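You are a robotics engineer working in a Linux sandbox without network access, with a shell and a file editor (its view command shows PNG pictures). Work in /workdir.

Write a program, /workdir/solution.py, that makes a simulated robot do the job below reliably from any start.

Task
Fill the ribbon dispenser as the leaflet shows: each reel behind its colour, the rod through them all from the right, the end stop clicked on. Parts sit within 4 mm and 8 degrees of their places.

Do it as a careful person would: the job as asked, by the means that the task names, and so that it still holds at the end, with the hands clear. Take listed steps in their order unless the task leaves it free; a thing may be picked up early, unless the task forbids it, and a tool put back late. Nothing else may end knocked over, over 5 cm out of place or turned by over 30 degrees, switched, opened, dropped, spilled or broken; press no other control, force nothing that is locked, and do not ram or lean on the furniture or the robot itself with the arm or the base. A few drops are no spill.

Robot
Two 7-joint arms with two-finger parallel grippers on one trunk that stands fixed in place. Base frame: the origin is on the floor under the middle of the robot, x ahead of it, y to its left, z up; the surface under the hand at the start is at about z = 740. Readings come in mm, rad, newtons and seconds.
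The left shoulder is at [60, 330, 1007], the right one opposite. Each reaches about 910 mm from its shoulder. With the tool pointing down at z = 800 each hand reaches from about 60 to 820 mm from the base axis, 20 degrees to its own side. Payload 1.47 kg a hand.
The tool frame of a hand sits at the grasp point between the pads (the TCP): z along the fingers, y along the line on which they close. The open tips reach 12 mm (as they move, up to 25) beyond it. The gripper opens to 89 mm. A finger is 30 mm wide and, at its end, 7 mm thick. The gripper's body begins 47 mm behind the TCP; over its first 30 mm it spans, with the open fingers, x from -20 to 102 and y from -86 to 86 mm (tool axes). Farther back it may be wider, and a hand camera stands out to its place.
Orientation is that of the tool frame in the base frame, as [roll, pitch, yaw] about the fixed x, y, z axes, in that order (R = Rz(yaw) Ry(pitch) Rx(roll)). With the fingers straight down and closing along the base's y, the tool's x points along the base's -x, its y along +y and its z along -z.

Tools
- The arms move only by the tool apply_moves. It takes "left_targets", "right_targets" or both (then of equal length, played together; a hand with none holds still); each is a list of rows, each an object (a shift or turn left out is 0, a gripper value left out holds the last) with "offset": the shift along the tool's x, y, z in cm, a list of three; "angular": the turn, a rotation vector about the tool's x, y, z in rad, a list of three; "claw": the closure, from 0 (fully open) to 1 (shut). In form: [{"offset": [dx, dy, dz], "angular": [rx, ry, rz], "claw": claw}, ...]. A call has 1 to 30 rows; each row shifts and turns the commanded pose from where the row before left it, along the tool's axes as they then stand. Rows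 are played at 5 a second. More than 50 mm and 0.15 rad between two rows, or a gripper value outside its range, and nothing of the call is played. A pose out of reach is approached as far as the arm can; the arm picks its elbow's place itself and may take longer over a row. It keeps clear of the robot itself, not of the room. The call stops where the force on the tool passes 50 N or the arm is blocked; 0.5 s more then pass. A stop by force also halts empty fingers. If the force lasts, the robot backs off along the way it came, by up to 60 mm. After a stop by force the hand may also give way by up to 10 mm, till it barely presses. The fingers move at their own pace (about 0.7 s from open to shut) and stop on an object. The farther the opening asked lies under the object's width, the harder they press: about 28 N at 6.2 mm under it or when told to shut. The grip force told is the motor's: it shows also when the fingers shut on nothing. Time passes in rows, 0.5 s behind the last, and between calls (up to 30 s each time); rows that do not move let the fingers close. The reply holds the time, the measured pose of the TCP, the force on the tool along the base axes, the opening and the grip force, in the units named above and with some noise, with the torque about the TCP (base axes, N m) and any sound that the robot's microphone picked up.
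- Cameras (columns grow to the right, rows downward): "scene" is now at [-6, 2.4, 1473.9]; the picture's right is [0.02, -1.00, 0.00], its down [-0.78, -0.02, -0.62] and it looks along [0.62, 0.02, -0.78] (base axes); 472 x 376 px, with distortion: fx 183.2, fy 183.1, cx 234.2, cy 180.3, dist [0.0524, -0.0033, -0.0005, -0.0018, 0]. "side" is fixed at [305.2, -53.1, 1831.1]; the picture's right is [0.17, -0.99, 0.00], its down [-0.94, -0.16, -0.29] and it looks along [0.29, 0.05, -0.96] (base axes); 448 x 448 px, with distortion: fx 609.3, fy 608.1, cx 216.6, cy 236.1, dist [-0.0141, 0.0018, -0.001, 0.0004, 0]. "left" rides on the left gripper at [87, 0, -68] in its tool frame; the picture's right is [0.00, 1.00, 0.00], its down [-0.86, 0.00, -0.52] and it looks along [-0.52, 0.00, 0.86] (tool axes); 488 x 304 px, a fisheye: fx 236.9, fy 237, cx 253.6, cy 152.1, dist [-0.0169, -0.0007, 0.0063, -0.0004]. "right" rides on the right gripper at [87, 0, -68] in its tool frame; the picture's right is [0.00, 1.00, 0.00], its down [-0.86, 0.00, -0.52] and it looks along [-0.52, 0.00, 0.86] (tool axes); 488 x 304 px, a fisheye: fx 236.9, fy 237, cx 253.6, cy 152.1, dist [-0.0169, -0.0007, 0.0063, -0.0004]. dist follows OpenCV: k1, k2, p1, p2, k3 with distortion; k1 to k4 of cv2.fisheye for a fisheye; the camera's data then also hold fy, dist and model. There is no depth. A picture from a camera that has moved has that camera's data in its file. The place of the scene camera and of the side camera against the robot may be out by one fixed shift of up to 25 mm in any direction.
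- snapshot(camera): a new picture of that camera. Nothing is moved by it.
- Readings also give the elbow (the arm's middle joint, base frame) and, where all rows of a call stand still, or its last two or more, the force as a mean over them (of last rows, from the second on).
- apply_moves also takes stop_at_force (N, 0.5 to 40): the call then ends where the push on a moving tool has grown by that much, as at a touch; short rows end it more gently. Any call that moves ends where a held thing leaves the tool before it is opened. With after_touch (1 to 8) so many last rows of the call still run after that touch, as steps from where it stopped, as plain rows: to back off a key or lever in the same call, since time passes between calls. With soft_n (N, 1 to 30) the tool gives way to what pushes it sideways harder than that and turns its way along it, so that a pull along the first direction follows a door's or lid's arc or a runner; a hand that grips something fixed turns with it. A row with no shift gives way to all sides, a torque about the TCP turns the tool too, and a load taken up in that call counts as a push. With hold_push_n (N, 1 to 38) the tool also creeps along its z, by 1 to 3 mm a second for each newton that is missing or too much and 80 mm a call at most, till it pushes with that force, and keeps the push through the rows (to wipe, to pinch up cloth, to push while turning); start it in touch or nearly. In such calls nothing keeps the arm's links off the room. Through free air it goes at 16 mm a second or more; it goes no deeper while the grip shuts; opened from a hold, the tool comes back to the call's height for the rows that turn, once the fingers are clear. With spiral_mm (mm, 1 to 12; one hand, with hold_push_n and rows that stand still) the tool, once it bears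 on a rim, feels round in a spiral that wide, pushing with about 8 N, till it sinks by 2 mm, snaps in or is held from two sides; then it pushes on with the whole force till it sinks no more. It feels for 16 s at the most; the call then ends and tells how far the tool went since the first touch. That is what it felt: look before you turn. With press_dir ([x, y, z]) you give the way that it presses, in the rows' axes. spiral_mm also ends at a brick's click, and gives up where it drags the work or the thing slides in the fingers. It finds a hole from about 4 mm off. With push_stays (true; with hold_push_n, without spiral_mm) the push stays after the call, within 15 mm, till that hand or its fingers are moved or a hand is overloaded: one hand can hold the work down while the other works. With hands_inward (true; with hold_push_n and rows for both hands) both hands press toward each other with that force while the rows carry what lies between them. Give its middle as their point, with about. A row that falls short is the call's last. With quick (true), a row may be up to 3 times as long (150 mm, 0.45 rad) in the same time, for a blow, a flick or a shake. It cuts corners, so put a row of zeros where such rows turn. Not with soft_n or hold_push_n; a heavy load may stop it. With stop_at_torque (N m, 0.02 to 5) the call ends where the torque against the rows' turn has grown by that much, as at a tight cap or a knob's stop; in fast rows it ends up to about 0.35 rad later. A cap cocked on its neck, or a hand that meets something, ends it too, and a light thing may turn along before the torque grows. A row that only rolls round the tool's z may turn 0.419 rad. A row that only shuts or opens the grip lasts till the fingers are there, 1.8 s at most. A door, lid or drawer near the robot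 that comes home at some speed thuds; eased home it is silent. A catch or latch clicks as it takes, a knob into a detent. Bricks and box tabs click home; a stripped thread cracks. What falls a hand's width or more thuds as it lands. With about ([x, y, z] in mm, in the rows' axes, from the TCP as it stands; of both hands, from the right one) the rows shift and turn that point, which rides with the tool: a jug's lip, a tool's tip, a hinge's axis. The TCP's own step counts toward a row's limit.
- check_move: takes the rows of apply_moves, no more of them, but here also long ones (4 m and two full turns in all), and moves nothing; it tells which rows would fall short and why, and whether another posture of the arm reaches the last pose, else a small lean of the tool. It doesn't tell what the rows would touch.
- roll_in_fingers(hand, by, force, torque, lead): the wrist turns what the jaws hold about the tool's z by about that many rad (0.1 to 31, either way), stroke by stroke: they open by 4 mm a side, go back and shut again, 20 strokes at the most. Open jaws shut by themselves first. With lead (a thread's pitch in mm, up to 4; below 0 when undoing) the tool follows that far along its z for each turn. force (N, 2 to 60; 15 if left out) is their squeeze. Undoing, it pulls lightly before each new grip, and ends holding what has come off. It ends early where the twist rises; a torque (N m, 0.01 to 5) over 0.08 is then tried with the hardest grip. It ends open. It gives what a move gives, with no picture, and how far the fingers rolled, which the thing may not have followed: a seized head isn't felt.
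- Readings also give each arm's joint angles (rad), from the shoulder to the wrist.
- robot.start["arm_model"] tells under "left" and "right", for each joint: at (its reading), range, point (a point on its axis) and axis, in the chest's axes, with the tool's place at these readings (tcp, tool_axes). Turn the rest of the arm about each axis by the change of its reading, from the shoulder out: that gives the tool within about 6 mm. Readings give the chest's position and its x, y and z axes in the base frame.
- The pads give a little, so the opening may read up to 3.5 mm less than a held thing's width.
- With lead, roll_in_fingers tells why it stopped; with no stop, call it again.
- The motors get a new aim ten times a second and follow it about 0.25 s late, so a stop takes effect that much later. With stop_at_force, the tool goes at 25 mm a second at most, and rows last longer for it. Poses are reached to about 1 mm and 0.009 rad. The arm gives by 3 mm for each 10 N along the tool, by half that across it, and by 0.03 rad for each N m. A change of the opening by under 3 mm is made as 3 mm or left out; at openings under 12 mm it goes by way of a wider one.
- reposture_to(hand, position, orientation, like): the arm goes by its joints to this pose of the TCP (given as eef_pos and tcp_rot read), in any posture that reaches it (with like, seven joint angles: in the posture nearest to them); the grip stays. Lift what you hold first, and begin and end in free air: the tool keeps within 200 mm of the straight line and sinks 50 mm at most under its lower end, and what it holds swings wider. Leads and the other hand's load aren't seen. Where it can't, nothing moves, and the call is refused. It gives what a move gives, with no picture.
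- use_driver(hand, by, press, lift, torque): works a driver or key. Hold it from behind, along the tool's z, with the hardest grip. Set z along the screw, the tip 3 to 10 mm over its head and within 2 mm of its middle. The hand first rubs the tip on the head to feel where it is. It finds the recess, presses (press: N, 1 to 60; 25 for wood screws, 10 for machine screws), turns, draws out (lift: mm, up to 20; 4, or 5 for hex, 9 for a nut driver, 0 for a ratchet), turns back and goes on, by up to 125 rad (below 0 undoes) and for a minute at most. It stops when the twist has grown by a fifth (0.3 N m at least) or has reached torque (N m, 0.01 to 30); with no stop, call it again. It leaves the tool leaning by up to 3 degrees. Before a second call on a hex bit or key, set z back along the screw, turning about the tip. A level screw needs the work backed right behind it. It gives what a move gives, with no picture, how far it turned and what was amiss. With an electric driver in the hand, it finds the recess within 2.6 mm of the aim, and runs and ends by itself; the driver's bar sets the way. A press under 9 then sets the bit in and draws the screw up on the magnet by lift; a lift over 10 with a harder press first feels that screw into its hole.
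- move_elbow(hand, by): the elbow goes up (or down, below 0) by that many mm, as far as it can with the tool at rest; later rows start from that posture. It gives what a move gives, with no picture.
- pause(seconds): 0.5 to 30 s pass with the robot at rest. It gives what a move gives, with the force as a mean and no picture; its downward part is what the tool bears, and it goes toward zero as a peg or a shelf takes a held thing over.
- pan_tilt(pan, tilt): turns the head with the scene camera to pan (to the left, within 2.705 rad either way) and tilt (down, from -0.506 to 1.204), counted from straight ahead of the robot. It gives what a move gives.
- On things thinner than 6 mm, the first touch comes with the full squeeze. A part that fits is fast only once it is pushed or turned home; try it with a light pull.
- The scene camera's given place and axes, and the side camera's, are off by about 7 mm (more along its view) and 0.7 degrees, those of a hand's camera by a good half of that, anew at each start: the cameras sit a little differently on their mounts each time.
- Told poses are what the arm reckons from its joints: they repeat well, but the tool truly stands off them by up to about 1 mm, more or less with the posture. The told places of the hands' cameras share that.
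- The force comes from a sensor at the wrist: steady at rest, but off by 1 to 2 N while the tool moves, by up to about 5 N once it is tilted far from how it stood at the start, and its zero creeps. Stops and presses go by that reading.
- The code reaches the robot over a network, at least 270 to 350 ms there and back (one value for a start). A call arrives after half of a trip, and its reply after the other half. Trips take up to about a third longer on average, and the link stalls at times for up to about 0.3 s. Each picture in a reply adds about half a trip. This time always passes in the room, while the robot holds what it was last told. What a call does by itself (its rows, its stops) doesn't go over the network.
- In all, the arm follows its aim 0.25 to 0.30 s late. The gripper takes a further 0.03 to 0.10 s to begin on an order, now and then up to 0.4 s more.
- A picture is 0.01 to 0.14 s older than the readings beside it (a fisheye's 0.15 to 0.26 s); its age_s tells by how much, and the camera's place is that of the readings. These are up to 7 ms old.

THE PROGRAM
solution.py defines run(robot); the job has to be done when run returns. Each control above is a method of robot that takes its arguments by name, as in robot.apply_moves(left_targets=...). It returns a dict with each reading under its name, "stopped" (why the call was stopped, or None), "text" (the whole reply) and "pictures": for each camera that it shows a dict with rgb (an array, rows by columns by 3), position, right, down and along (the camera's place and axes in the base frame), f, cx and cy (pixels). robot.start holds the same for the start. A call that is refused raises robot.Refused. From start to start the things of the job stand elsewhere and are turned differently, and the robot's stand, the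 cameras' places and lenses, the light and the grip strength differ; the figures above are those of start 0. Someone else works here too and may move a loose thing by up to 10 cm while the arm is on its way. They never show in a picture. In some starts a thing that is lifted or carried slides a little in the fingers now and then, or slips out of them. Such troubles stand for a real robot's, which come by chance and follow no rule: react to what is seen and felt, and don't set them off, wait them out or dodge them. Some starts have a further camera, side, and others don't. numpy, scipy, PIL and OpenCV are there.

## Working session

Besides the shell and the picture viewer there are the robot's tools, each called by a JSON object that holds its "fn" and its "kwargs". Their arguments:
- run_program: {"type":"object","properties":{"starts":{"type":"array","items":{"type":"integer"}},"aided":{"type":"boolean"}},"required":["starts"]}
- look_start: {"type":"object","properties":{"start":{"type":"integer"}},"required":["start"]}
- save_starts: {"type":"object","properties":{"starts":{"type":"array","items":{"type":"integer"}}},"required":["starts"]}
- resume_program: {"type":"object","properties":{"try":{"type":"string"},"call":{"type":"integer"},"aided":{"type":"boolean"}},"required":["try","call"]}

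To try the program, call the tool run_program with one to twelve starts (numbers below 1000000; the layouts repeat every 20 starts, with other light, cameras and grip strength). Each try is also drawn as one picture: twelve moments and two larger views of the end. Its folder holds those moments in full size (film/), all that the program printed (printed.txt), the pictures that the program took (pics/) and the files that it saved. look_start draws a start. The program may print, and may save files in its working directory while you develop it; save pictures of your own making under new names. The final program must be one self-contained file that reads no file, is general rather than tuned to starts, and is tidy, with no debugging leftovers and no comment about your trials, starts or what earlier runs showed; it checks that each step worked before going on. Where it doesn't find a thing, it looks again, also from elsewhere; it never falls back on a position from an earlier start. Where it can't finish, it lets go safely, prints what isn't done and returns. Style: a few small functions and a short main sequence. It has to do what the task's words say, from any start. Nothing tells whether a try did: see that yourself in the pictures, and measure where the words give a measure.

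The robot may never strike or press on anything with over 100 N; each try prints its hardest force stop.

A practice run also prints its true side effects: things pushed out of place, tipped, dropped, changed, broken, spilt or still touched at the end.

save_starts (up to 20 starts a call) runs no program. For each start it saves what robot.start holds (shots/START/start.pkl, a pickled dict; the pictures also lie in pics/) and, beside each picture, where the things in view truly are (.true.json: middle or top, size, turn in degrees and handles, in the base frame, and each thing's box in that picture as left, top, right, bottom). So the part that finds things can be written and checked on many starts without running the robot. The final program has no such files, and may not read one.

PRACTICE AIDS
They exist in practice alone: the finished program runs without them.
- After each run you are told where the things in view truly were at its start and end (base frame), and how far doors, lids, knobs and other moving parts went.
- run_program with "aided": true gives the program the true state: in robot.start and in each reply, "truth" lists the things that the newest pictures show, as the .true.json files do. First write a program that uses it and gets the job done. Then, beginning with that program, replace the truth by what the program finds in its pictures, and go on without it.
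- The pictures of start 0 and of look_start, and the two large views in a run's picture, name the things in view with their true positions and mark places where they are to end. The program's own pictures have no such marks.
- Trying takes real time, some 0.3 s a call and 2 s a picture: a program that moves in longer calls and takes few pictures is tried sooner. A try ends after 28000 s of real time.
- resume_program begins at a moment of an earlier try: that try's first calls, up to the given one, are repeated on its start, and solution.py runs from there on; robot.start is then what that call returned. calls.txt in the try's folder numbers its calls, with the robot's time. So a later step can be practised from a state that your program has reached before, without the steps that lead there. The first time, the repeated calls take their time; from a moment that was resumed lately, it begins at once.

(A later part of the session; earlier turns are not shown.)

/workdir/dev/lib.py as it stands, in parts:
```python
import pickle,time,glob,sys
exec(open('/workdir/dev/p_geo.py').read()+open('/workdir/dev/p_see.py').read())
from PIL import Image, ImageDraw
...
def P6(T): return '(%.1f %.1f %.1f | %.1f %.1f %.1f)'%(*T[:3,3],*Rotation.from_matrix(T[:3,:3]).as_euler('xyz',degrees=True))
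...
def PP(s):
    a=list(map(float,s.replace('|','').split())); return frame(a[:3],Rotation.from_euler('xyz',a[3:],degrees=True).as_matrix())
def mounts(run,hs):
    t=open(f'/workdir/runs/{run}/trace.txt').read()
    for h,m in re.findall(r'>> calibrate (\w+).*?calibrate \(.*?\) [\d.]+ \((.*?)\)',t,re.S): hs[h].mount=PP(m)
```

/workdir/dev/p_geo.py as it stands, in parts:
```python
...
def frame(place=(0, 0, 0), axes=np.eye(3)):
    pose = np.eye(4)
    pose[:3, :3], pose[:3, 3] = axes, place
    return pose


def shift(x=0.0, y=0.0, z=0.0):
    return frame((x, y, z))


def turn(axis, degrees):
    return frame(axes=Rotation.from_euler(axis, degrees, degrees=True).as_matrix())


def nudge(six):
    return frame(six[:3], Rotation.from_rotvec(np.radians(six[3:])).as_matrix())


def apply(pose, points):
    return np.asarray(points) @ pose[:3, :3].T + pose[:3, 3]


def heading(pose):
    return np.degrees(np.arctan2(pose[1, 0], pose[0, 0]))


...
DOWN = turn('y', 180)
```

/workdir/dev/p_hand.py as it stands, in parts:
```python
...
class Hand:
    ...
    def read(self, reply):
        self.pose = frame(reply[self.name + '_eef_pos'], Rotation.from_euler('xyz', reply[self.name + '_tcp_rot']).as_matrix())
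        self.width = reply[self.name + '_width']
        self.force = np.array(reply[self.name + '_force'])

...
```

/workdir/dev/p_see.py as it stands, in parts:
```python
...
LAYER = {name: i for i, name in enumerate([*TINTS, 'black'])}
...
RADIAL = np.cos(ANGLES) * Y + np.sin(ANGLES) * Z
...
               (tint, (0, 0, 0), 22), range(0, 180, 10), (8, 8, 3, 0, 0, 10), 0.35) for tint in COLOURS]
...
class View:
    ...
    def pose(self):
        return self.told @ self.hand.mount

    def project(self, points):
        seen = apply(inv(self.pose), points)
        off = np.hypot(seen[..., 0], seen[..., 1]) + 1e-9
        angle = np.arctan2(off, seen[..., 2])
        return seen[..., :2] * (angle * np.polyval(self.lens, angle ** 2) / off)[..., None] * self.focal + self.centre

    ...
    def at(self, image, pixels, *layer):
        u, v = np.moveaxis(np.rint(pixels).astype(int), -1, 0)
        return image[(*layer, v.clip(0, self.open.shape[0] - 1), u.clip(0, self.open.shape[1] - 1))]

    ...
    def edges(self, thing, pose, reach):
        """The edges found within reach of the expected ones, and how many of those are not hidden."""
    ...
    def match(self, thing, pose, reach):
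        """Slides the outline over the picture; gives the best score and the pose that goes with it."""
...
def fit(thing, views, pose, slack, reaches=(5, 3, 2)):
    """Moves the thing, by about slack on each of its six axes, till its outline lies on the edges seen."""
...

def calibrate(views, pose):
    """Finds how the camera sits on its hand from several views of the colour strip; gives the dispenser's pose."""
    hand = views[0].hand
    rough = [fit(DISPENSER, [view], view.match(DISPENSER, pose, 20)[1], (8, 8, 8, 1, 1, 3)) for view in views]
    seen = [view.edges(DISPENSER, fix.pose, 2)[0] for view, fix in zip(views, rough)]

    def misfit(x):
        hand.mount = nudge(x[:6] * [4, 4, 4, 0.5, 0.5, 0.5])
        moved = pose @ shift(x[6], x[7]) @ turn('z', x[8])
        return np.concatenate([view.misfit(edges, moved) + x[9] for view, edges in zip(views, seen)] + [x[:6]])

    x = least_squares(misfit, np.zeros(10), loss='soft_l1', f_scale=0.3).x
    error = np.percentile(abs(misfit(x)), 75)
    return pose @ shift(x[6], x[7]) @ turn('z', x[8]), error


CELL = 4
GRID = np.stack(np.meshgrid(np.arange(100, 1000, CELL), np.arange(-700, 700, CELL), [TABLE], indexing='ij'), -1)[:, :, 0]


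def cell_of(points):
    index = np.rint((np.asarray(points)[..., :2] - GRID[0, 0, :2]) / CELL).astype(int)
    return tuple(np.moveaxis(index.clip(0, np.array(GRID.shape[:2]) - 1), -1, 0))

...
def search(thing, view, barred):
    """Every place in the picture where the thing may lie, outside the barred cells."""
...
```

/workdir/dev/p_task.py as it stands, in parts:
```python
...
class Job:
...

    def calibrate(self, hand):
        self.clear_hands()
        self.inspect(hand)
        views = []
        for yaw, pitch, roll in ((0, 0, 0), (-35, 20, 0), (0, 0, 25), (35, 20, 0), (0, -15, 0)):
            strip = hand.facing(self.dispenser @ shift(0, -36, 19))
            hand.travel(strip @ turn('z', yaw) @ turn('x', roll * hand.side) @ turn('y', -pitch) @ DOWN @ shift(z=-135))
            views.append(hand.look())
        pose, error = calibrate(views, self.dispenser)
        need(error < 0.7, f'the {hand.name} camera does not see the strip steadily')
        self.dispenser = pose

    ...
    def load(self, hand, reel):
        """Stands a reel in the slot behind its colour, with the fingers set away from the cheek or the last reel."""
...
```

View /workdir/v/a.png

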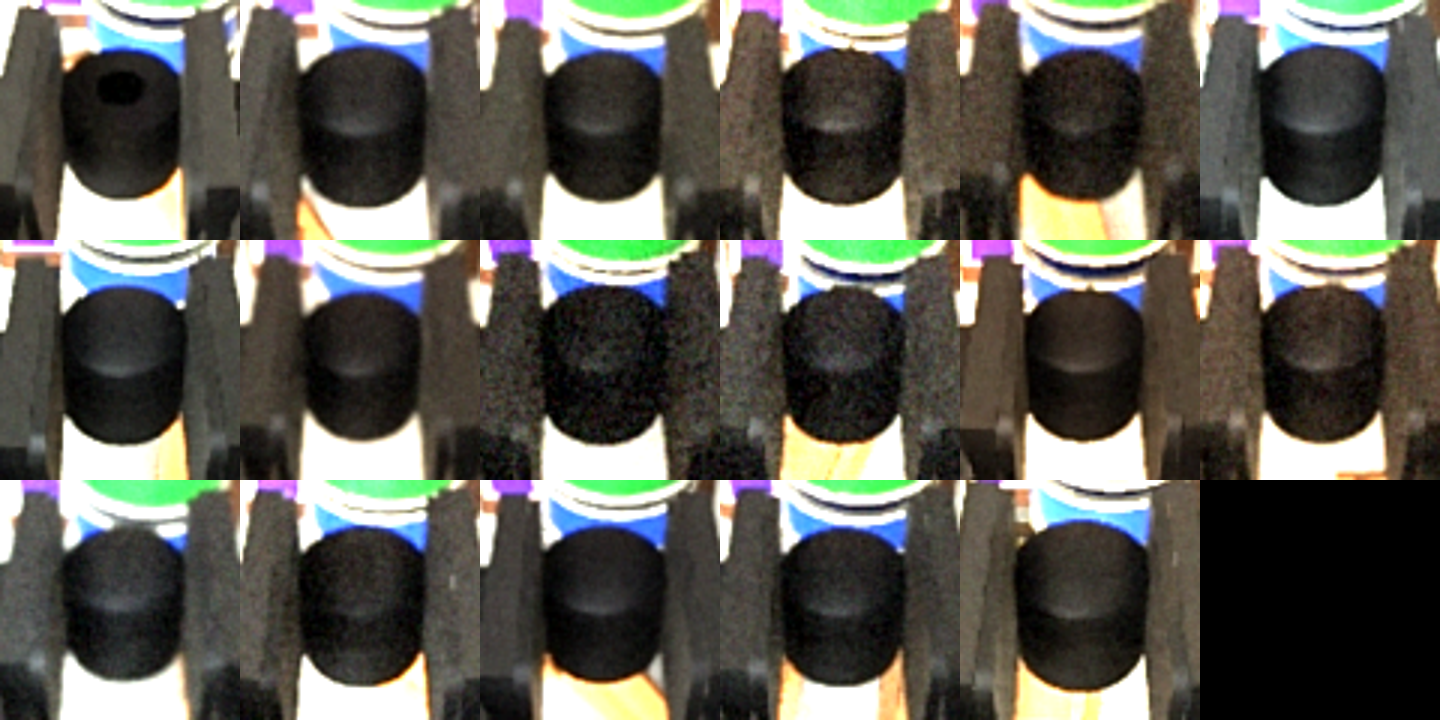

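```bash
cd /workdir/dev; cat > t31.py <<'E'
from lib import *
exec(open('p_hand.py').read()+open('p_task.py').read())
for run in sys.argv[1:]:
    L,hs=load(run); out=[]
    for e in [e for e in L if e['tag'].startswith('sight_rod')][:8:2]:
        r=e['last']; P=frame(r['right_eef_pos'],Rotation.from_euler('xyz',r['right_tcp_rot']).as_matrix())
        t=[t for t in e['read']['truth'] if t['name']=='dispenser rod']
        if t: out.append(np.round(apply(inv(P),t[0]['centre']),1).tolist())
    print(run[4:],*out)
E
python t31.py 013_start{12,13,14,16,17,51} 012_start{5,8,9,11}; grep -h -A6 "snap right.*push_rod" ../runs/01[23]_start*/trace.txt | grep "fit rod" | cut -c60- | tr '\n' ' '
cat > t32.py <<'E'
from lib import *
rng=np.random.default_rng(0)
CAM=frame((87,0,-68),np.column_stack([(0,1,0),(-.8575,0,-.5145),(-.5145,0,.8575)]))
pts=np.array([((i-2.5)*26+a,-36+b,18.7) for i in range(6) for a in(-10,10) for b in(-9,9)])
def proj(C,p):
    s=apply(inv(C),p); o=np.hypot(s[:,0],s[:,1]); return (s[:,:2]*(np.arctan2(o,s[:,2])/o)[:,None]*237).ravel()
def view(yaw,pitch,roll,d=135,dx=0,dy=0): return shift(dx,-36+dy,19)@turn('z',yaw)@turn('x',roll)@turn('y',-pitch)@DOWN@shift(z=-d)
def trial(V,nuis,sp,sr):
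    m=np.r_[rng.normal(0,2.5,3),rng.normal(0,.25,3)]; 
    err=lambda:nudge(np.r_[rng.normal(0,sp,3),rng.normal(0,sr,3)])
    obs=[proj(T@err()@CAM@nudge(m),pts)+rng.normal(0,.15,48) for T in V]
    def f(x):
        D=shift(x[6],x[7])@turn('z',x[8]); M=nudge(x[:6]*[2.5,2.5,2.5,.25,.25,.25]); out=[]
        for k,T in enumerate(V):
            N=nudge(x[9+6*k:15+6*k]*[.4,.4,.4,.07,.07,.07]) if nuis==2 else shift(*.4*x[9+3*k:12+3*k]) if nuis else np.eye(4)
            out.append((proj(T@N@CAM@M,apply(D,pts))-obs[k])*(3 if nuis else 1.4))
        return np.concatenate(out+[x[:6]*(1 if nuis else .55),x[9:]])
    x=least_squares(f,np.zeros(9+3*nuis*len(V))).x; M=nudge(x[:6]*[2.5,2.5,2.5,.25,.25,.25]); res=[]
    for T in (shift(-30,0,190)@DOWN,shift(95,0,185)@DOWN):
        o=proj(T@CAM@nudge(m),pts)
        y=least_squares(lambda y:proj(T@CAM@M,apply(shift(y[0],y[1])@turn('z',y[2]),pts))-o,np.zeros(3)).x; res+=[y[0],y[1],y[2]]
    e=inv(CAM@nudge(m)); q=apply(CAM@M@e,[-8,0,18]) - [-8,0,18]
    return res+list(q)
old=[view(0,0,0),view(-35,20,0),view(0,0,25),view(35,20,0),view(0,-15,0)]
sets={'old':old,'wide':[view(0,0,0),view(-70,0,0),view(70,0,0),view(0,0,30),view(0,20,0)],
 'wide+tr':[view(0,0,0,135,-50,0),view(0,0,0,135,90,0),view(-70,0,0),view(70,0,0),view(0,0,30),view(0,0,0,135,0,-90),view(0,0,0,135,0,60)],
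 'tr':[view(0,0,0,135,-50,0),view(0,0,0,135,100,0),view(0,0,30),view(0,0,0,135,0,-90),view(0,0,0,135,0,80)],
 'wide90':[view(0,0,0,100,-30),view(0,0,0,135,100,0),view(-90,0,0,110),view(90,0,0,110),view(0,0,30,110),view(0,0,0,200)],
 'asym':[view(0,0,0,100,-30),view(0,0,0,135,100,0),view(-90,0,0,110),view(-170,0,0,110),view(0,0,30,110),view(40,0,0,170)]}
for n,V in sets.items():
    for nuis in ((0,1,2) if n in('old','wide90') else (0,1)):
        R=np.array([trial(V,nuis,.4,.07) for _ in range(25)]); print('%-8s'%n,nuis,np.round(np.sqrt((R**2).mean(0)),2))
E
python t32.py
```

```text
start12 [-100.0, 0.5, 25.5] [-100.1, 0.8, 25.2] [-99.6, 0.5, 24.5] [-99.3, 0.7, 24.2]
start13 [-100.7, 0.7, 16.8] [-100.9, 0.6, 17.2] [-101.1, 0.1, 17.8] [-101.4, 0.7, 16.6]
start14 [-99.9, 0.7, 16.5]
start16 [-101.1, 0.4, 17.1] [-100.9, 0.5, 15.6]
start17 [-101.0, 0.4, 16.3] [-100.7, 0.6, 15.9]
start51 [-99.5, -0.1, 16.6] [-100.4, 0.3, 16.1] [-99.8, 0.1, 15.0] [-100.3, -0.1, 12.2]
start5 [-100.7, 0.0, 17.6] [-100.9, 1.0, 20.0] [-100.9, 0.1, 17.9] [-100.7, -0.2, 16.7]
start8 [-100.5, 0.8, 17.8] [-99.9, 0.8, 17.6] [-99.8, 0.5, 17.7]
start9 [-98.8, 0.5, 16.9] [-99.0, -0.9, 16.5]
start11 [-99.8, -0.5, 16.4] [-99.9, -0.5, 15.1] [-100.1, 0.3, 15.0] [-99.7, -0.5, 12.1]
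                 old      0 [0.43 0.67 0.29 0.44 0.9  0.29 0.5  0.43 0.22]
old      1 [0.47 0.53 0.18 0.52 0.65 0.18 0.51 0.39 0.21]
old      2 [0.48 0.47 0.22 0.5  0.67 0.22 0.39 0.47 0.19]
wide     0 [0.34 0.33 0.26 0.34 0.58 0.26 0.42 0.46 0.21]
wide     1 [0.31 0.36 0.24 0.32 0.48 0.24 0.36 0.37 0.17]
wide+tr  0 [0.3  0.39 0.19 0.32 0.43 0.2  0.4  0.82 0.41]
wide+tr  1 [0.3  0.27 0.15 0.26 0.37 0.15 0.3  0.28 0.16]
tr       0 [2.58 2.12 0.16 2.54 2.08 0.16 2.43 1.97 0.52]
tr       1 [2.71 0.69 0.14 2.69 0.76 0.14 2.7  0.69 0.2 ]
wide90   0 [0.24 0.43 0.27 0.32 0.45 0.27 0.5  0.41 0.56]
wide90   1 [0.19 0.28 0.16 0.23 0.3  0.16 0.29 0.33 0.17]
wide90   2 [0.21 0.27 0.16 0.21 0.38 0.16 0.25 0.23 0.2 ]
asym     0 [0.29 0.33 0.3  0.36 0.57 0.3  0.44 0.65 0.53]
asym     1 [0.25 0.18 0.15 0.24 0.35 0.15 0.22 0.26 0.2 ]
```

```bash
cd /workdir/dev; python - <<'E'
s=open('p_see.py').read()
i=s.index('def calibrate('); j=s.index('CELL = 4')
s=s[:i]+'''def calibrate(views, pose):
    """Finds how the camera sits on its hand from several views of the colour strip.

    Gives the dispenser's pose, and how far the view that agrees least with it is off.
    """
    hand = views[0].hand
    rough = [fit(DISPENSER, [view], view.match(DISPENSER, pose, 20)[1], (8, 8, 8, 1, 1, 3)) for view in views]
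    seen = [view.edges(DISPENSER, fix.pose, 1.5)[0] for view, fix in zip(views, rough)]

    def misfit(x):
        hand.mount = nudge(x[:6] * [2.5, 2.5, 2.5, 0.25, 0.25, 0.25])
        moved = pose @ shift(x[6], x[7]) @ turn('z', x[8])
        sways = x[10:].reshape(-1, 3)
        offs = [view.misfit(edges, shift(*sway) @ moved) + x[9] for view, edges, sway in zip(views, seen, sways)]
        return np.concatenate([1.5 * np.concatenate(offs), x[:6], 2 * x[10:]])

    x = least_squares(misfit, np.zeros(10 + 3 * len(views))).x
    misfit(x)
    error = abs(x[10:]).max() if min(fix.count for fix in rough) > 25 else np.inf
    return pose @ shift(x[6], x[7]) @ turn('z', x[8]), error


'''+s[j:]
open('p_see.py','w').write(s)
E
cat > t33.py <<'E'
from lib import *
exec(open('p_hand.py').read()+open('p_task.py').read())
for run in sys.argv[1:]:
    L,hs=load(run); t=open(f'/workdir/runs/{run}/trace.txt').read()
    m=re.search(r'>> calibrate left(.*?)calibrate \((.*?)\) [\d.]+ \((.*?)\)',t,re.S)
    idx=[int(x) for x in re.findall(r'pic (\d+)',m.group(1))][1:]; D=PP(m.group(2)); t0=time.time()
    P,err=calibrate([L[i]['view'] for i in idx],D); out=[]; t0=time.time()-t0
    i=[i for i,e in enumerate(L) if e['tag'].startswith('sight_rod')][0]
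    T={t['name']:t for t in L[i]['read']['truth']+L[i+1]['read']['truth']}; d=T['ribbon dispenser']; Dt=shift(*d['centre'])@turn('z',d['yaw'])@shift(z=-40)
    new=hs['left'].mount
    for M in (PP(m.group(3)),new):
        hs['left'].mount=M; f=fit(DISPENSER,[L[i]['view'],L[i+1]['view']],Dt,(3,3,0,0,0,1)); out.append(np.round([*(f.pose-Dt)[:2,3],heading(f.pose)-heading(Dt)],1))
    print(run[4:],'%.2f'%err,P6(new),*out,round(t0,1))
E
python t33.py 013_start{12,13,14,15,16,17,18,39,44,45,51} 012_start{5,6,8,9,10}; grep -h -A12 "snap right.*push_rod" ../runs/013_start*/trace.txt | grep "fit rod" | awk '{print $NF}' | tr '\n' ' '
```

```text
start12 0.82 (1.8 3.2 2.7 | -0.5 0.0 0.0) [ 4.3 -1.6 -0.7] [ 2.2 -1.6 -0.1] 0.1
start13 0.49 (5.2 -2.9 -4.5 | -0.2 0.1 -0.3) [-1.9  2.1  0.1] [-1.4  2.1 -0.5] 0.2
start14 0.55 (4.3 -0.4 2.7 | -0.4 0.3 -0.1) [-0.3 -0.1 -0.5] [-1.4  0.2 -0.5] 0.1
start15 0.35 (2.3 -2.0 -6.8 | -0.2 0.2 -0.0) [ 0.9  0.4 -0. ] [ 0.4  0.2 -0. ] 0.2
start16 0.41 (1.2 1.1 -2.0 | -0.4 -0.1 -0.2) [1.1 1.1 0.1] [0.9 1.2 0. ] 0.2
start17 0.39 (-0.2 0.9 -5.2 | -0.6 0.2 0.0) [ 0.2  0.1 -0.3] [-0.3  0.2 -0.2] 0.1
start18 0.42 (-0.1 -0.3 -0.0 | -0.3 -0.1 -0.2) [ 0.4 -0.5 -0.4] [-0.3 -0.4 -0.4] 0.1
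start39 0.69 (-0.6 -4.2 -1.1 | -0.4 -0.0 -0.1) [-0.5  0.9 -0.3] [-1.4  0.8 -0.3] 0.2
start44 0.31 (0.3 -2.4 -7.7 | -0.4 -0.1 -0.1) [-1.9  1.1 -0.1] [-2.4  0.9 -0. ] 0.1
start45 0.31 (-2.2 0.1 -1.0 | -0.2 -0.1 -0.1) [-1.4 -0.7 -0.1] [-1.8 -0.7 -0.1] 0.1
start51 0.40 (1.4 1.4 -5.2 | -0.7 0.1 -0.2) [ 0.5 -0.1 -0.1] [-0.3  0.1 -0.1] 0.1
start5 0.71 (-2.2 -3.2 -6.5 | -0.4 -0.1 -0.1) [ 0.1 -0.4 -0. ] [-0.4 -0.3  0.1] 0.1
start6 0.22 (-1.6 0.7 -2.1 | -0.1 -0.1 -0.1) [-0.9 -0.2 -0.5] [-1.2 -0.3 -0.5] 0.1
start8 0.41 (-1.0 -2.4 1.5 | -0.3 -0.2 -0.2) [-0.4  0.6  0.6] [-1.   0.9  0.7] 0.1
start9 0.72 (-3.0 -3.4 -2.2 | -0.5 -0.1 -0.2) [-0.2  1.7 -0.1] [-0.4  1.9 -0.1] 0.1
start10 0.51 (-2.7 -1.4 -0.8 | -0.1 -0.3 -0.2) [-2.1  0.7  0.1] [-2.3  0.8  0. ] 0.1
0.20/28 0.15/21 0.14/19 0.23/32 0.23/31 0.28/39 0.31/42 0.26/35 0.18/25 0.20/27 
```

```bash
cd /workdir/dev; cat > t34.py <<'E'
from lib import *
exec(open('p_hand.py').read()+open('p_task.py').read())
rows={r.name:[] for r in REELS}
for run in sys.argv[1:]:
    t=open(f'/workdir/runs/{run}/trace.txt').read(); L,hs=load(run); mounts(run,hs)
    for m in re.finditer(r'pic (\d+) find (\w+ reel)\n\s+fit \w+ reel \((.*?)\) ([\d.]+)/(\d+)',t):
        v=L[int(m.group(1))]['view']; P=PP(m.group(3)); eye=apply(inv(P),v.pose[:3,3]); s=np.sign(eye[0])
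        px=v.project(apply(P,s*10*X+18*RADIAL)); val=np.median(v.at(v.value,px)); r=[r for r in REELS if r.name==m.group(2)][0]
        rows[m.group(2)].append((float(m.group(4)),val,v.at(v.tints[LAYER[r.mark[0]]],px).mean(),run[9:],m.group(1)))
for n,r in rows.items():
    r.sort(); print(n,len(r),'minval %.2f'%min(x[1] for x in r),*['%.2f/v%.2f/t%.1f(%s:%s)'%x for x in r[:6]])
E
python t34.py 013_start{12,13,14,15,16,17,18,39,44,45,47,51} 012_start{4,5,6,7,8,9,10,11}
```

```text
red reel 61 minval 0.49 0.68/v0.65/t0.9(9:18) 0.70/v0.53/t1.0(8:14) 0.71/v0.54/t1.0(5:28) 0.71/v0.56/t1.0(44:19) 0.71/v0.60/t1.0(47:19) 0.72/v0.57/t1.0(39:19)
pink reel 57 minval 1.00 0.77/v1.16/t1.0(39:25) 0.78/v1.15/t1.0(8:21) 0.78/v1.18/t1.0(9:24) 0.79/v1.19/t1.0(10:24) 0.79/v1.22/t1.0(7:25) 0.80/v1.28/t1.0(47:25)
yellow reel 66 minval 0.99 0.72/v1.23/t1.0(47:31) 0.74/v1.05/t1.0(6:31) 0.75/v1.17/t1.0(10:30) 0.75/v1.19/t1.0(9:30) 0.76/v1.24/t1.0(18:31) 0.77/v1.04/t1.0(5:40)
green reel 59 minval 0.30 0.77/v0.33/t1.0(5:65) 0.77/v0.37/t1.0(10:54) 0.77/v0.38/t1.0(14:68) 0.78/v0.31/t1.0(17:57) 0.78/v0.35/t0.9(5:63) 0.78/v0.42/t1.0(15:68)
blue reel 57 minval 0.40 0.84/v0.62/t1.0(8:45) 0.85/v0.56/t1.0(10:48) 0.86/v0.40/t1.0(17:49) 0.86/v0.46/t1.0(17:51) 0.86/v0.53/t1.0(16:50) 0.86/v0.60/t1.0(39:52)
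purple reel 58 minval 0.22 0.27/v0.24/t0.0(47:42) 0.67/v0.24/t0.8(7:42) 0.68/v0.26/t1.0(10:42) 0.70/v0.26/t0.8(5:50) 0.70/v0.27/t1.0(15:56) 0.70/v0.28/t0.8(45:44)
```

```bash
cd /workdir/dev; wc -l p_*.py; cat p_geo.py p_see.py
```

```text
   53 p_geo.py
  126 p_hand.py
  274 p_see.py
  404 p_task.py
  857 total
from collections import namedtuple

import cv2
import numpy as np
from numpy.linalg import inv, norm
from scipy import ndimage
from scipy.optimize import least_squares
from scipy.spatial.transform import Rotation, Slerp

TABLE = 740.0
COLOURS = ['red', 'pink', 'yellow', 'green', 'blue', 'purple']
PITCH = 26.0


# ---------------------------------------------------------------- poses

def frame(place=(0, 0, 0), axes=np.eye(3)):
    pose = np.eye(4)
    pose[:3, :3], pose[:3, 3] = axes, place
    return pose


def shift(x=0.0, y=0.0, z=0.0):
    return frame((x, y, z))


def turn(axis, degrees):
    return frame(axes=Rotation.from_euler(axis, degrees, degrees=True).as_matrix())


def nudge(six):
    return frame(six[:3], Rotation.from_rotvec(np.radians(six[3:])).as_matrix())


def apply(pose, points):
    return np.asarray(points) @ pose[:3, :3].T + pose[:3, 3]


def heading(pose):
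    return np.degrees(np.arctan2(pose[1, 0], pose[0, 0]))


def wrap(degrees):
    return (degrees + 180) % 360 - 180


def gap(a, b):
    """Distance and angle between two poses."""
    angle = Rotation.from_matrix(a[:3, :3].T @ b[:3, :3]).magnitude()
    return norm(a[:3, 3] - b[:3, 3]), np.degrees(angle)


DOWN = turn('y', 180)


# ---------------------------------------------------------------- shapes
# A thing's x axis runs along the rod. An outline lists the edges of its coloured parts as seen
# from an eye: each row holds a point, the edge's direction, the way out of the part, and the tint.

TINTS = {'red': (-1, 11, 0.55), 'pink': (329, 19, 0.25), 'yellow': (49, 11, 0.5), 'green': (128, 32, 0.35),
         'blue': (226, 15, 0.35), 'purple': (268, 24, 0.35), 'brass': (45, 11, 0.42)}
LAYER = {name: i for i, name in enumerate([*TINTS, 'black'])}
X, Y, Z = np.eye(3)
ANGLES = np.linspace(0, 2 * np.pi, 36, endpoint=False)[:, None]
RADIAL = np.cos(ANGLES) * Y + np.sin(ANGLES) * Z


def edge(points, along, out, tint):
    columns = np.broadcast_arrays(points, along, out)
    return np.column_stack([*columns, np.full(len(points), LAYER[tint])])


def ring(x, radius, out, tint):
    return edge(x * X + radius * RADIAL, np.cross(X, RADIAL), out, tint)


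def flanks(xs, radius, eye, tint):
    """The two lines along which a cylinder turns away from the eye."""
    spread = np.arccos(min(1, radius / np.hypot(eye[1], eye[2])))
    angles = np.arctan2(eye[2], eye[1]) + np.array([-spread, spread])
    return [edge(np.outer(xs, X) + radius * out, X, out, tint) for out in np.outer(np.cos(angles), Y) + np.outer(np.sin(angles), Z)]


def rims(profile, eye, tint):
    """The arcs that a convex turned part, given by (x, radius) corners, has in its silhouette."""
    corners = np.array([(profile[0][0], 0), *profile, (profile[-1][0], 0)], float)
    normals = np.diff(corners, axis=0)[:, ::-1] * [-1, 1]
    normals /= norm(normals, axis=1)[:, None]
    arcs = []
    for (x, radius), a, b in zip(profile, normals, normals[1:]):
        first, second = (n[0] * (eye[0] - x) + n[1] * (RADIAL @ eye - radius) > 0 for n in (a, b))
        arcs.append(ring(x, radius, (a + b)[0] * X + (a + b)[1] * RADIAL, tint)[first != second])
    return arcs


def strip_outline(eye):
    steps = np.linspace(-6, 6, 4)
    return [edge([(i - 2.5) * PITCH, -36, 18.7] + out * [10, 9.5, 0] + np.outer(steps, np.cross(Z, out)), np.cross(Z, out), out, tint)
            for i, tint in enumerate(COLOURS) for out in (X, -X, Y, -Y)]


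def reel_outline(eye, tint):
    parts = flanks([-4, 0, 4], 26.5, eye, tint)
    for end in (-1, 1):
        parts.append(ring(end * 8.5, 28, end * X, tint)[RADIAL @ eye > 28 + 0.3 * norm(eye)])
        if end * eye[0] > 10 + 0.3 * norm(eye):
            parts += [ring(end * 10.1, 24.5, RADIAL, tint), ring(end * 10.1, 11, -RADIAL, tint)[::2]]
    return parts


def rod_outline(eye):
    return (rims([(-11, 11), (11, 11)], eye, 'brass') + flanks(np.linspace(-8, 8, 9), 11, eye, 'brass')
            + flanks(np.linspace(25, 192, 40), 4, eye, 'brass') + [rims([(196, 4), (201, 1.5)], eye, 'brass')[1][::3]])


def stop_outline(eye):
    return rims([(-11, 9), (-9, 11), (11, 11)], eye, 'black') + flanks(np.linspace(-8, 10, 10), 11, eye, 'black')


# rests: the ways it can lie on the table; mark: tint, place and radius of a patch that gives it away;
# yaws: the headings to try; slack: how far a lying thing may differ from its rest, per axis
Thing = namedtuple('Thing', 'name size outline rests mark yaws slack least')
DISPENSER = Thing('dispenser', 56, strip_outline, [shift(z=TABLE)], ('green', (13, -36, 18.7), 9), range(0, 360, 4), (8, 8, 3, 0, 0, 5), 0.4)
ROD = Thing('rod', 22, rod_outline, [shift(z=TABLE + 28)], ('brass', (0, 0, 0), 11), range(0, 360, 2), (8, 8, 0, 0, 0, 5), 0.38)
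STOP = Thing('end stop', 22, stop_outline, [shift(z=TABLE + 19)], ('black', (0, 0, 0), 11), range(0, 360, 15), (8, 8, 0, 0, 0, 15), 0.6)
REELS = [Thing(tint + ' reel', 56, lambda eye, tint=tint: reel_outline(eye, tint), [shift(z=TABLE + 35)],
               (tint, (0, 0, 0), 22), range(0, 180, 10), (8, 8, 3, 0, 0, 10), 0.35) for tint in COLOURS]


# ---------------------------------------------------------------- pictures

def soft(x):
    return np.clip(0.5 + x, 0, 1)


def sample(image, pixels):
    pixels = pixels.astype(np.float32)
    return cv2.remap(image, pixels[..., 0], pixels[..., 1], cv2.INTER_LINEAR)


class View:
    """One picture of a hand's fisheye camera, sorted into tints."""

    def __init__(self, picture, hand):
        self.hand = hand
        axes = Rotation.from_matrix(np.column_stack([picture['right'], picture['down'], picture['along']]))
        self.told = frame(picture['position'], axes.as_matrix())
        self.focal, self.centre = np.array([picture['f'], picture['fy']]), np.array([picture['cx'], picture['cy']])
        self.lens = np.r_[picture['dist'][::-1], 1]
        rgb = cv2.GaussianBlur(picture['rgb'].astype(np.float32), (0, 0), 0.7)
        grey = (rgb.min(2) > 0.7 * rgb.max(2)) & (rgb.max(2) > 0.5 * np.median(rgb))
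        rgb /= np.median(rgb[grey], axis=0)
        hue, self.saturation, self.value = cv2.split(cv2.cvtColor(rgb, cv2.COLOR_RGB2HSV))
        red, green, blue = cv2.split(rgb)
        self.shades = {'black': self.value, 'brass': (blue + 0.02) / (green + 0.02), None: rgb.min(2)}
        tints = [soft((spread - abs(wrap(hue - middle))) / 4) * soft((self.saturation - least) / 0.1) * soft((self.value - 0.08) / 0.04)
                 for middle, spread, least in TINTS.values()]
        black = (self.value < 0.4) & (red - blue < 0.02 + 0.15 * self.value) & (self.saturation < 0.45)
        black = ndimage.binary_opening(black, iterations=2)
        self.tints = np.array(tints + [ndimage.binary_dilation(black, iterations=3) & (self.value < 0.55)], np.float32)
        blobs = ndimage.label(black)[0]
        self.open = ~ndimage.binary_dilation(np.isin(blobs, blobs[-4][blobs[-4] > 0]), iterations=3)
        self.open[:3] = self.open[-20:] = self.open[:, :3] = self.open[:, -3:] = False

    @property
    def pose(self):
        return self.told @ self.hand.mount

    def project(self, points):
        seen = apply(inv(self.pose), points)
        off = np.hypot(seen[..., 0], seen[..., 1]) + 1e-9
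        angle = np.arctan2(off, seen[..., 2])
        return seen[..., :2] * (angle * np.polyval(self.lens, angle ** 2) / off)[..., None] * self.focal + self.centre

    def on_plane(self, pixel, z):
        way = (pixel - self.centre) / self.focal
        bent = norm(way) + 1e-9
        angle = bent / np.polyval(self.lens, bent ** 2)
        ray = self.pose[:3, :3] @ np.r_[way * np.sin(angle) / bent, np.cos(angle)]
        return self.pose[:3, 3] + ray * (z - self.pose[2, 3]) / min(ray[2], -1e-3)

    def at(self, image, pixels, *layer):
        u, v = np.moveaxis(np.rint(pixels).astype(int), -1, 0)
        return image[(*layer, v.clip(0, self.open.shape[0] - 1), u.clip(0, self.open.shape[1] - 1))]

    def expect(self, thing, pose):
        """Points of the thing's outline, their pixels, the outward normals there, and their tints."""
        rows = np.vstack(thing.outline(apply(inv(pose), self.pose[:3, 3])))
        points = rows[:, :3]
        pixels, ahead, beyond = self.project(apply(pose, [points, points + 0.1 * rows[:, 3:6], points + 0.1 * rows[:, 6:9]]))
        normals = (ahead - pixels)[:, ::-1] * [1, -1]
        normals *= (np.sign((normals * (beyond - pixels)).sum(1)) / (norm(normals, axis=1) + 1e-9))[:, None]
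        return points, pixels, normals, rows[:, 9].astype(int)

    def edges(self, thing, pose, reach):
        """The edges found within reach of the expected ones, and how many of those are not hidden."""
        points, pixels, normals, tints = self.expect(thing, pose)
        steps = np.arange(-reach - 0.5, reach + 1, 0.5)
        line = pixels[:, None] + normals[:, None] * steps[:, None]
        shade = self.shades.get(thing.mark[0], self.shades[None])
        inner, outer = (sample(shade, line + side * normals[:, None]) for side in (-0.75, 0.75))
        rise = outer - inner
        fits = np.maximum(*(self.at(self.tints, line - depth * normals[:, None], tints[:, None]) for depth in (1.5, 2.5)))
        crest = (rise >= np.roll(rise, 1, 1)) & (rise >= np.roll(rise, -1, 1)) & (rise > 0.015 + 0.05 * outer)
        merit = (crest * fits * np.sqrt(abs(rise)) * np.exp(-(steps / reach) ** 2))[:, 1:-1]
        each, best = np.arange(len(points)), merit.argmax(1) + 1
        before, top, after = (rise[each, best + k] for k in (-1, 0, 1))
        offset = steps[best] + 0.25 * (before - after) / np.minimum(before - 2 * top + after, -1e-6)
        found = crest[each, best] & (fits[each, best] > 0.5)
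        return (points[found], (pixels + normals * offset[:, None])[found], normals[found]), (self.at(self.open, pixels) | found).sum()

    def misfit(self, edges, pose):
        points, pixels, normals = edges
        return ((self.project(apply(pose, points)) - pixels) * normals).sum(1)

    def match(self, thing, pose, reach):
        """Slides the outline over the picture; gives the best score and the pose that goes with it."""
        _, pixels, normals, tints = self.expect(thing, pose)
        slides = np.mgrid[-reach:reach + 1:2, -reach:reach + 1:2].reshape(2, -1).T
        inner, outer = (self.at(self.tints, pixels + side * normals + slides[:, None], tints) for side in (-2.5, 2.5))
        scores = (inner - outer).mean(1)
        place = self.on_plane(self.project(pose[:3, 3]) + slides[scores.argmax()], pose[2, 3])
        return scores.max(), frame(place, pose[:3, :3])

    def patches(self, tint, radius, z):
        """The pixels where a patch of this tint and size may lie at this height, the likeliest first."""
        size = 0.6 * radius * self.focal[0] / (self.pose[2, 3] - z)
        layer = self.tints[LAYER[tint]] * self.open
        peaks = cv2.GaussianBlur(layer, (0, 0), size) - cv2.GaussianBlur(layer, (0, 0), 3 * size)
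        v, u = np.nonzero((peaks == ndimage.maximum_filter(peaks, int(3 * size))) & (peaks > 0.12))
        return [np.array([u[i], v[i]]) for i in np.argsort(-peaks[v, u])]


Fix = namedtuple('Fix', 'pose merit count')


def fit(thing, views, pose, slack, reaches=(5, 3, 2)):
    """Moves the thing, by about slack on each of its six axes, till its outline lies on the edges seen."""
    def misfit(x):
        moved = pose @ nudge(x[:6] * slack)
        return np.concatenate([view.misfit(edges, moved) + 0.8 * np.tanh(x[6]) for view, (edges, _) in zip(views, seen)] + [x])

    x = np.zeros(7)
    for reach in reaches:
        seen = [view.edges(thing, pose @ nudge(x[:6] * slack), reach) for view in views]
        x = least_squares(misfit, x, loss='cauchy', f_scale=reach / 4, max_nfev=12).x
    count = (abs(misfit(x)[:-7]) < 0.8).sum()
    return Fix(pose @ nudge(x[:6] * slack), count / max(30, sum(shown for _, shown in seen)), count)


def calibrate(views, pose):
    """Finds how the camera sits on its hand from several views of the colour strip.

    Gives the dispenser's pose, and how far the view that agrees least with it is off.
    """
    hand = views[0].hand
    rough = [fit(DISPENSER, [view], view.match(DISPENSER, pose, 20)[1], (8, 8, 8, 1, 1, 3)) for view in views]
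    seen = [view.edges(DISPENSER, fix.pose, 1.5)[0] for view, fix in zip(views, rough)]

    def misfit(x):
        hand.mount = nudge(x[:6] * [2.5, 2.5, 2.5, 0.25, 0.25, 0.25])
        moved = pose @ shift(x[6], x[7]) @ turn('z', x[8])
        sways = x[10:].reshape(-1, 3)
        offs = [view.misfit(edges, shift(*sway) @ moved) + x[9] for view, edges, sway in zip(views, seen, sways)]
        return np.concatenate([1.5 * np.concatenate(offs), x[:6], 2 * x[10:]])

    x = least_squares(misfit, np.zeros(10 + 3 * len(views))).x
    misfit(x)
    error = abs(x[10:]).max() if min(fix.count for fix in rough) > 25 else np.inf
    return pose @ shift(x[6], x[7]) @ turn('z', x[8]), error


CELL = 4
GRID = np.stack(np.meshgrid(np.arange(100, 1000, CELL), np.arange(-700, 700, CELL), [TABLE], indexing='ij'), -1)[:, :, 0]


def cell_of(points):
    index = np.rint((np.asarray(points)[..., :2] - GRID[0, 0, :2]) / CELL).astype(int)
    return tuple(np.moveaxis(index.clip(0, np.array(GRID.shape[:2]) - 1), -1, 0))


def reach_to(mask):
    return ndimage.distance_transform_edt(~mask) * CELL


def thicker_than(mask, radius):
    return reach_to(reach_to(~mask) > radius) <= radius


def covered_cells(views):
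    """The cells of the table that no view shows bare."""
    bare = np.zeros(GRID.shape[:2], bool)
    for view in views:
        slope = ndimage.gaussian_gradient_magnitude(np.log(view.value + 0.05), 1)
        plain = (slope < 0.022) & (view.saturation < 0.2) & (view.value > 0.4) & view.open
        blobs = ndimage.label(ndimage.binary_opening(plain, iterations=2))[0]
        table = blobs == np.bincount(blobs.ravel())[1:].argmax() + 1
        bare |= view.at(ndimage.binary_dilation(table), view.project(GRID))
    return ~bare


def search(thing, view, barred):
    """Every place in the picture where the thing may lie, outside the barred cells."""
    tint, mark, radius = thing.mark
    fixes = []
    for rest in thing.rests:
        z = apply(rest, mark)[2]
        pixels = [pixel for pixel in view.patches(tint, radius, z) if not barred[cell_of(view.on_plane(pixel, TABLE))]]
        for pixel in pixels[:4]:
            place = view.on_plane(pixel, z)
            guesses = [shift(*place) @ turn('z', yaw) @ frame(axes=rest[:3, :3]) @ inv(shift(*mark)) for yaw in thing.yaws]
            score, pose = max((view.match(thing, guess, 8) for guess in guesses), key=lambda pair: pair[0])
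            if score > 0.25:
                fixes.append(fit(thing, [view], pose, thing.slack))
    return fixes


def barred_cells(covered):
    """Where nothing of the job can lie: off the table, out of reach, or under something as big as the leaflet."""
    return (reach_to(thicker_than(covered, 85)) < 6) | (abs(GRID[..., 0] - 540) > 340) | (abs(GRID[..., 1]) > 620)


def best_fix(thing, views, barred):
    """The pose at which the thing shows best in these pictures, or None."""
    scored = [(fix.merit * view.match(thing, fix.pose, 0)[0], fix.pose) for view in views for fix in search(thing, view, barred)]
    score, pose = max(scored, key=lambda pair: pair[0], default=(0, None))
    return pose if score > thing.least else None
```

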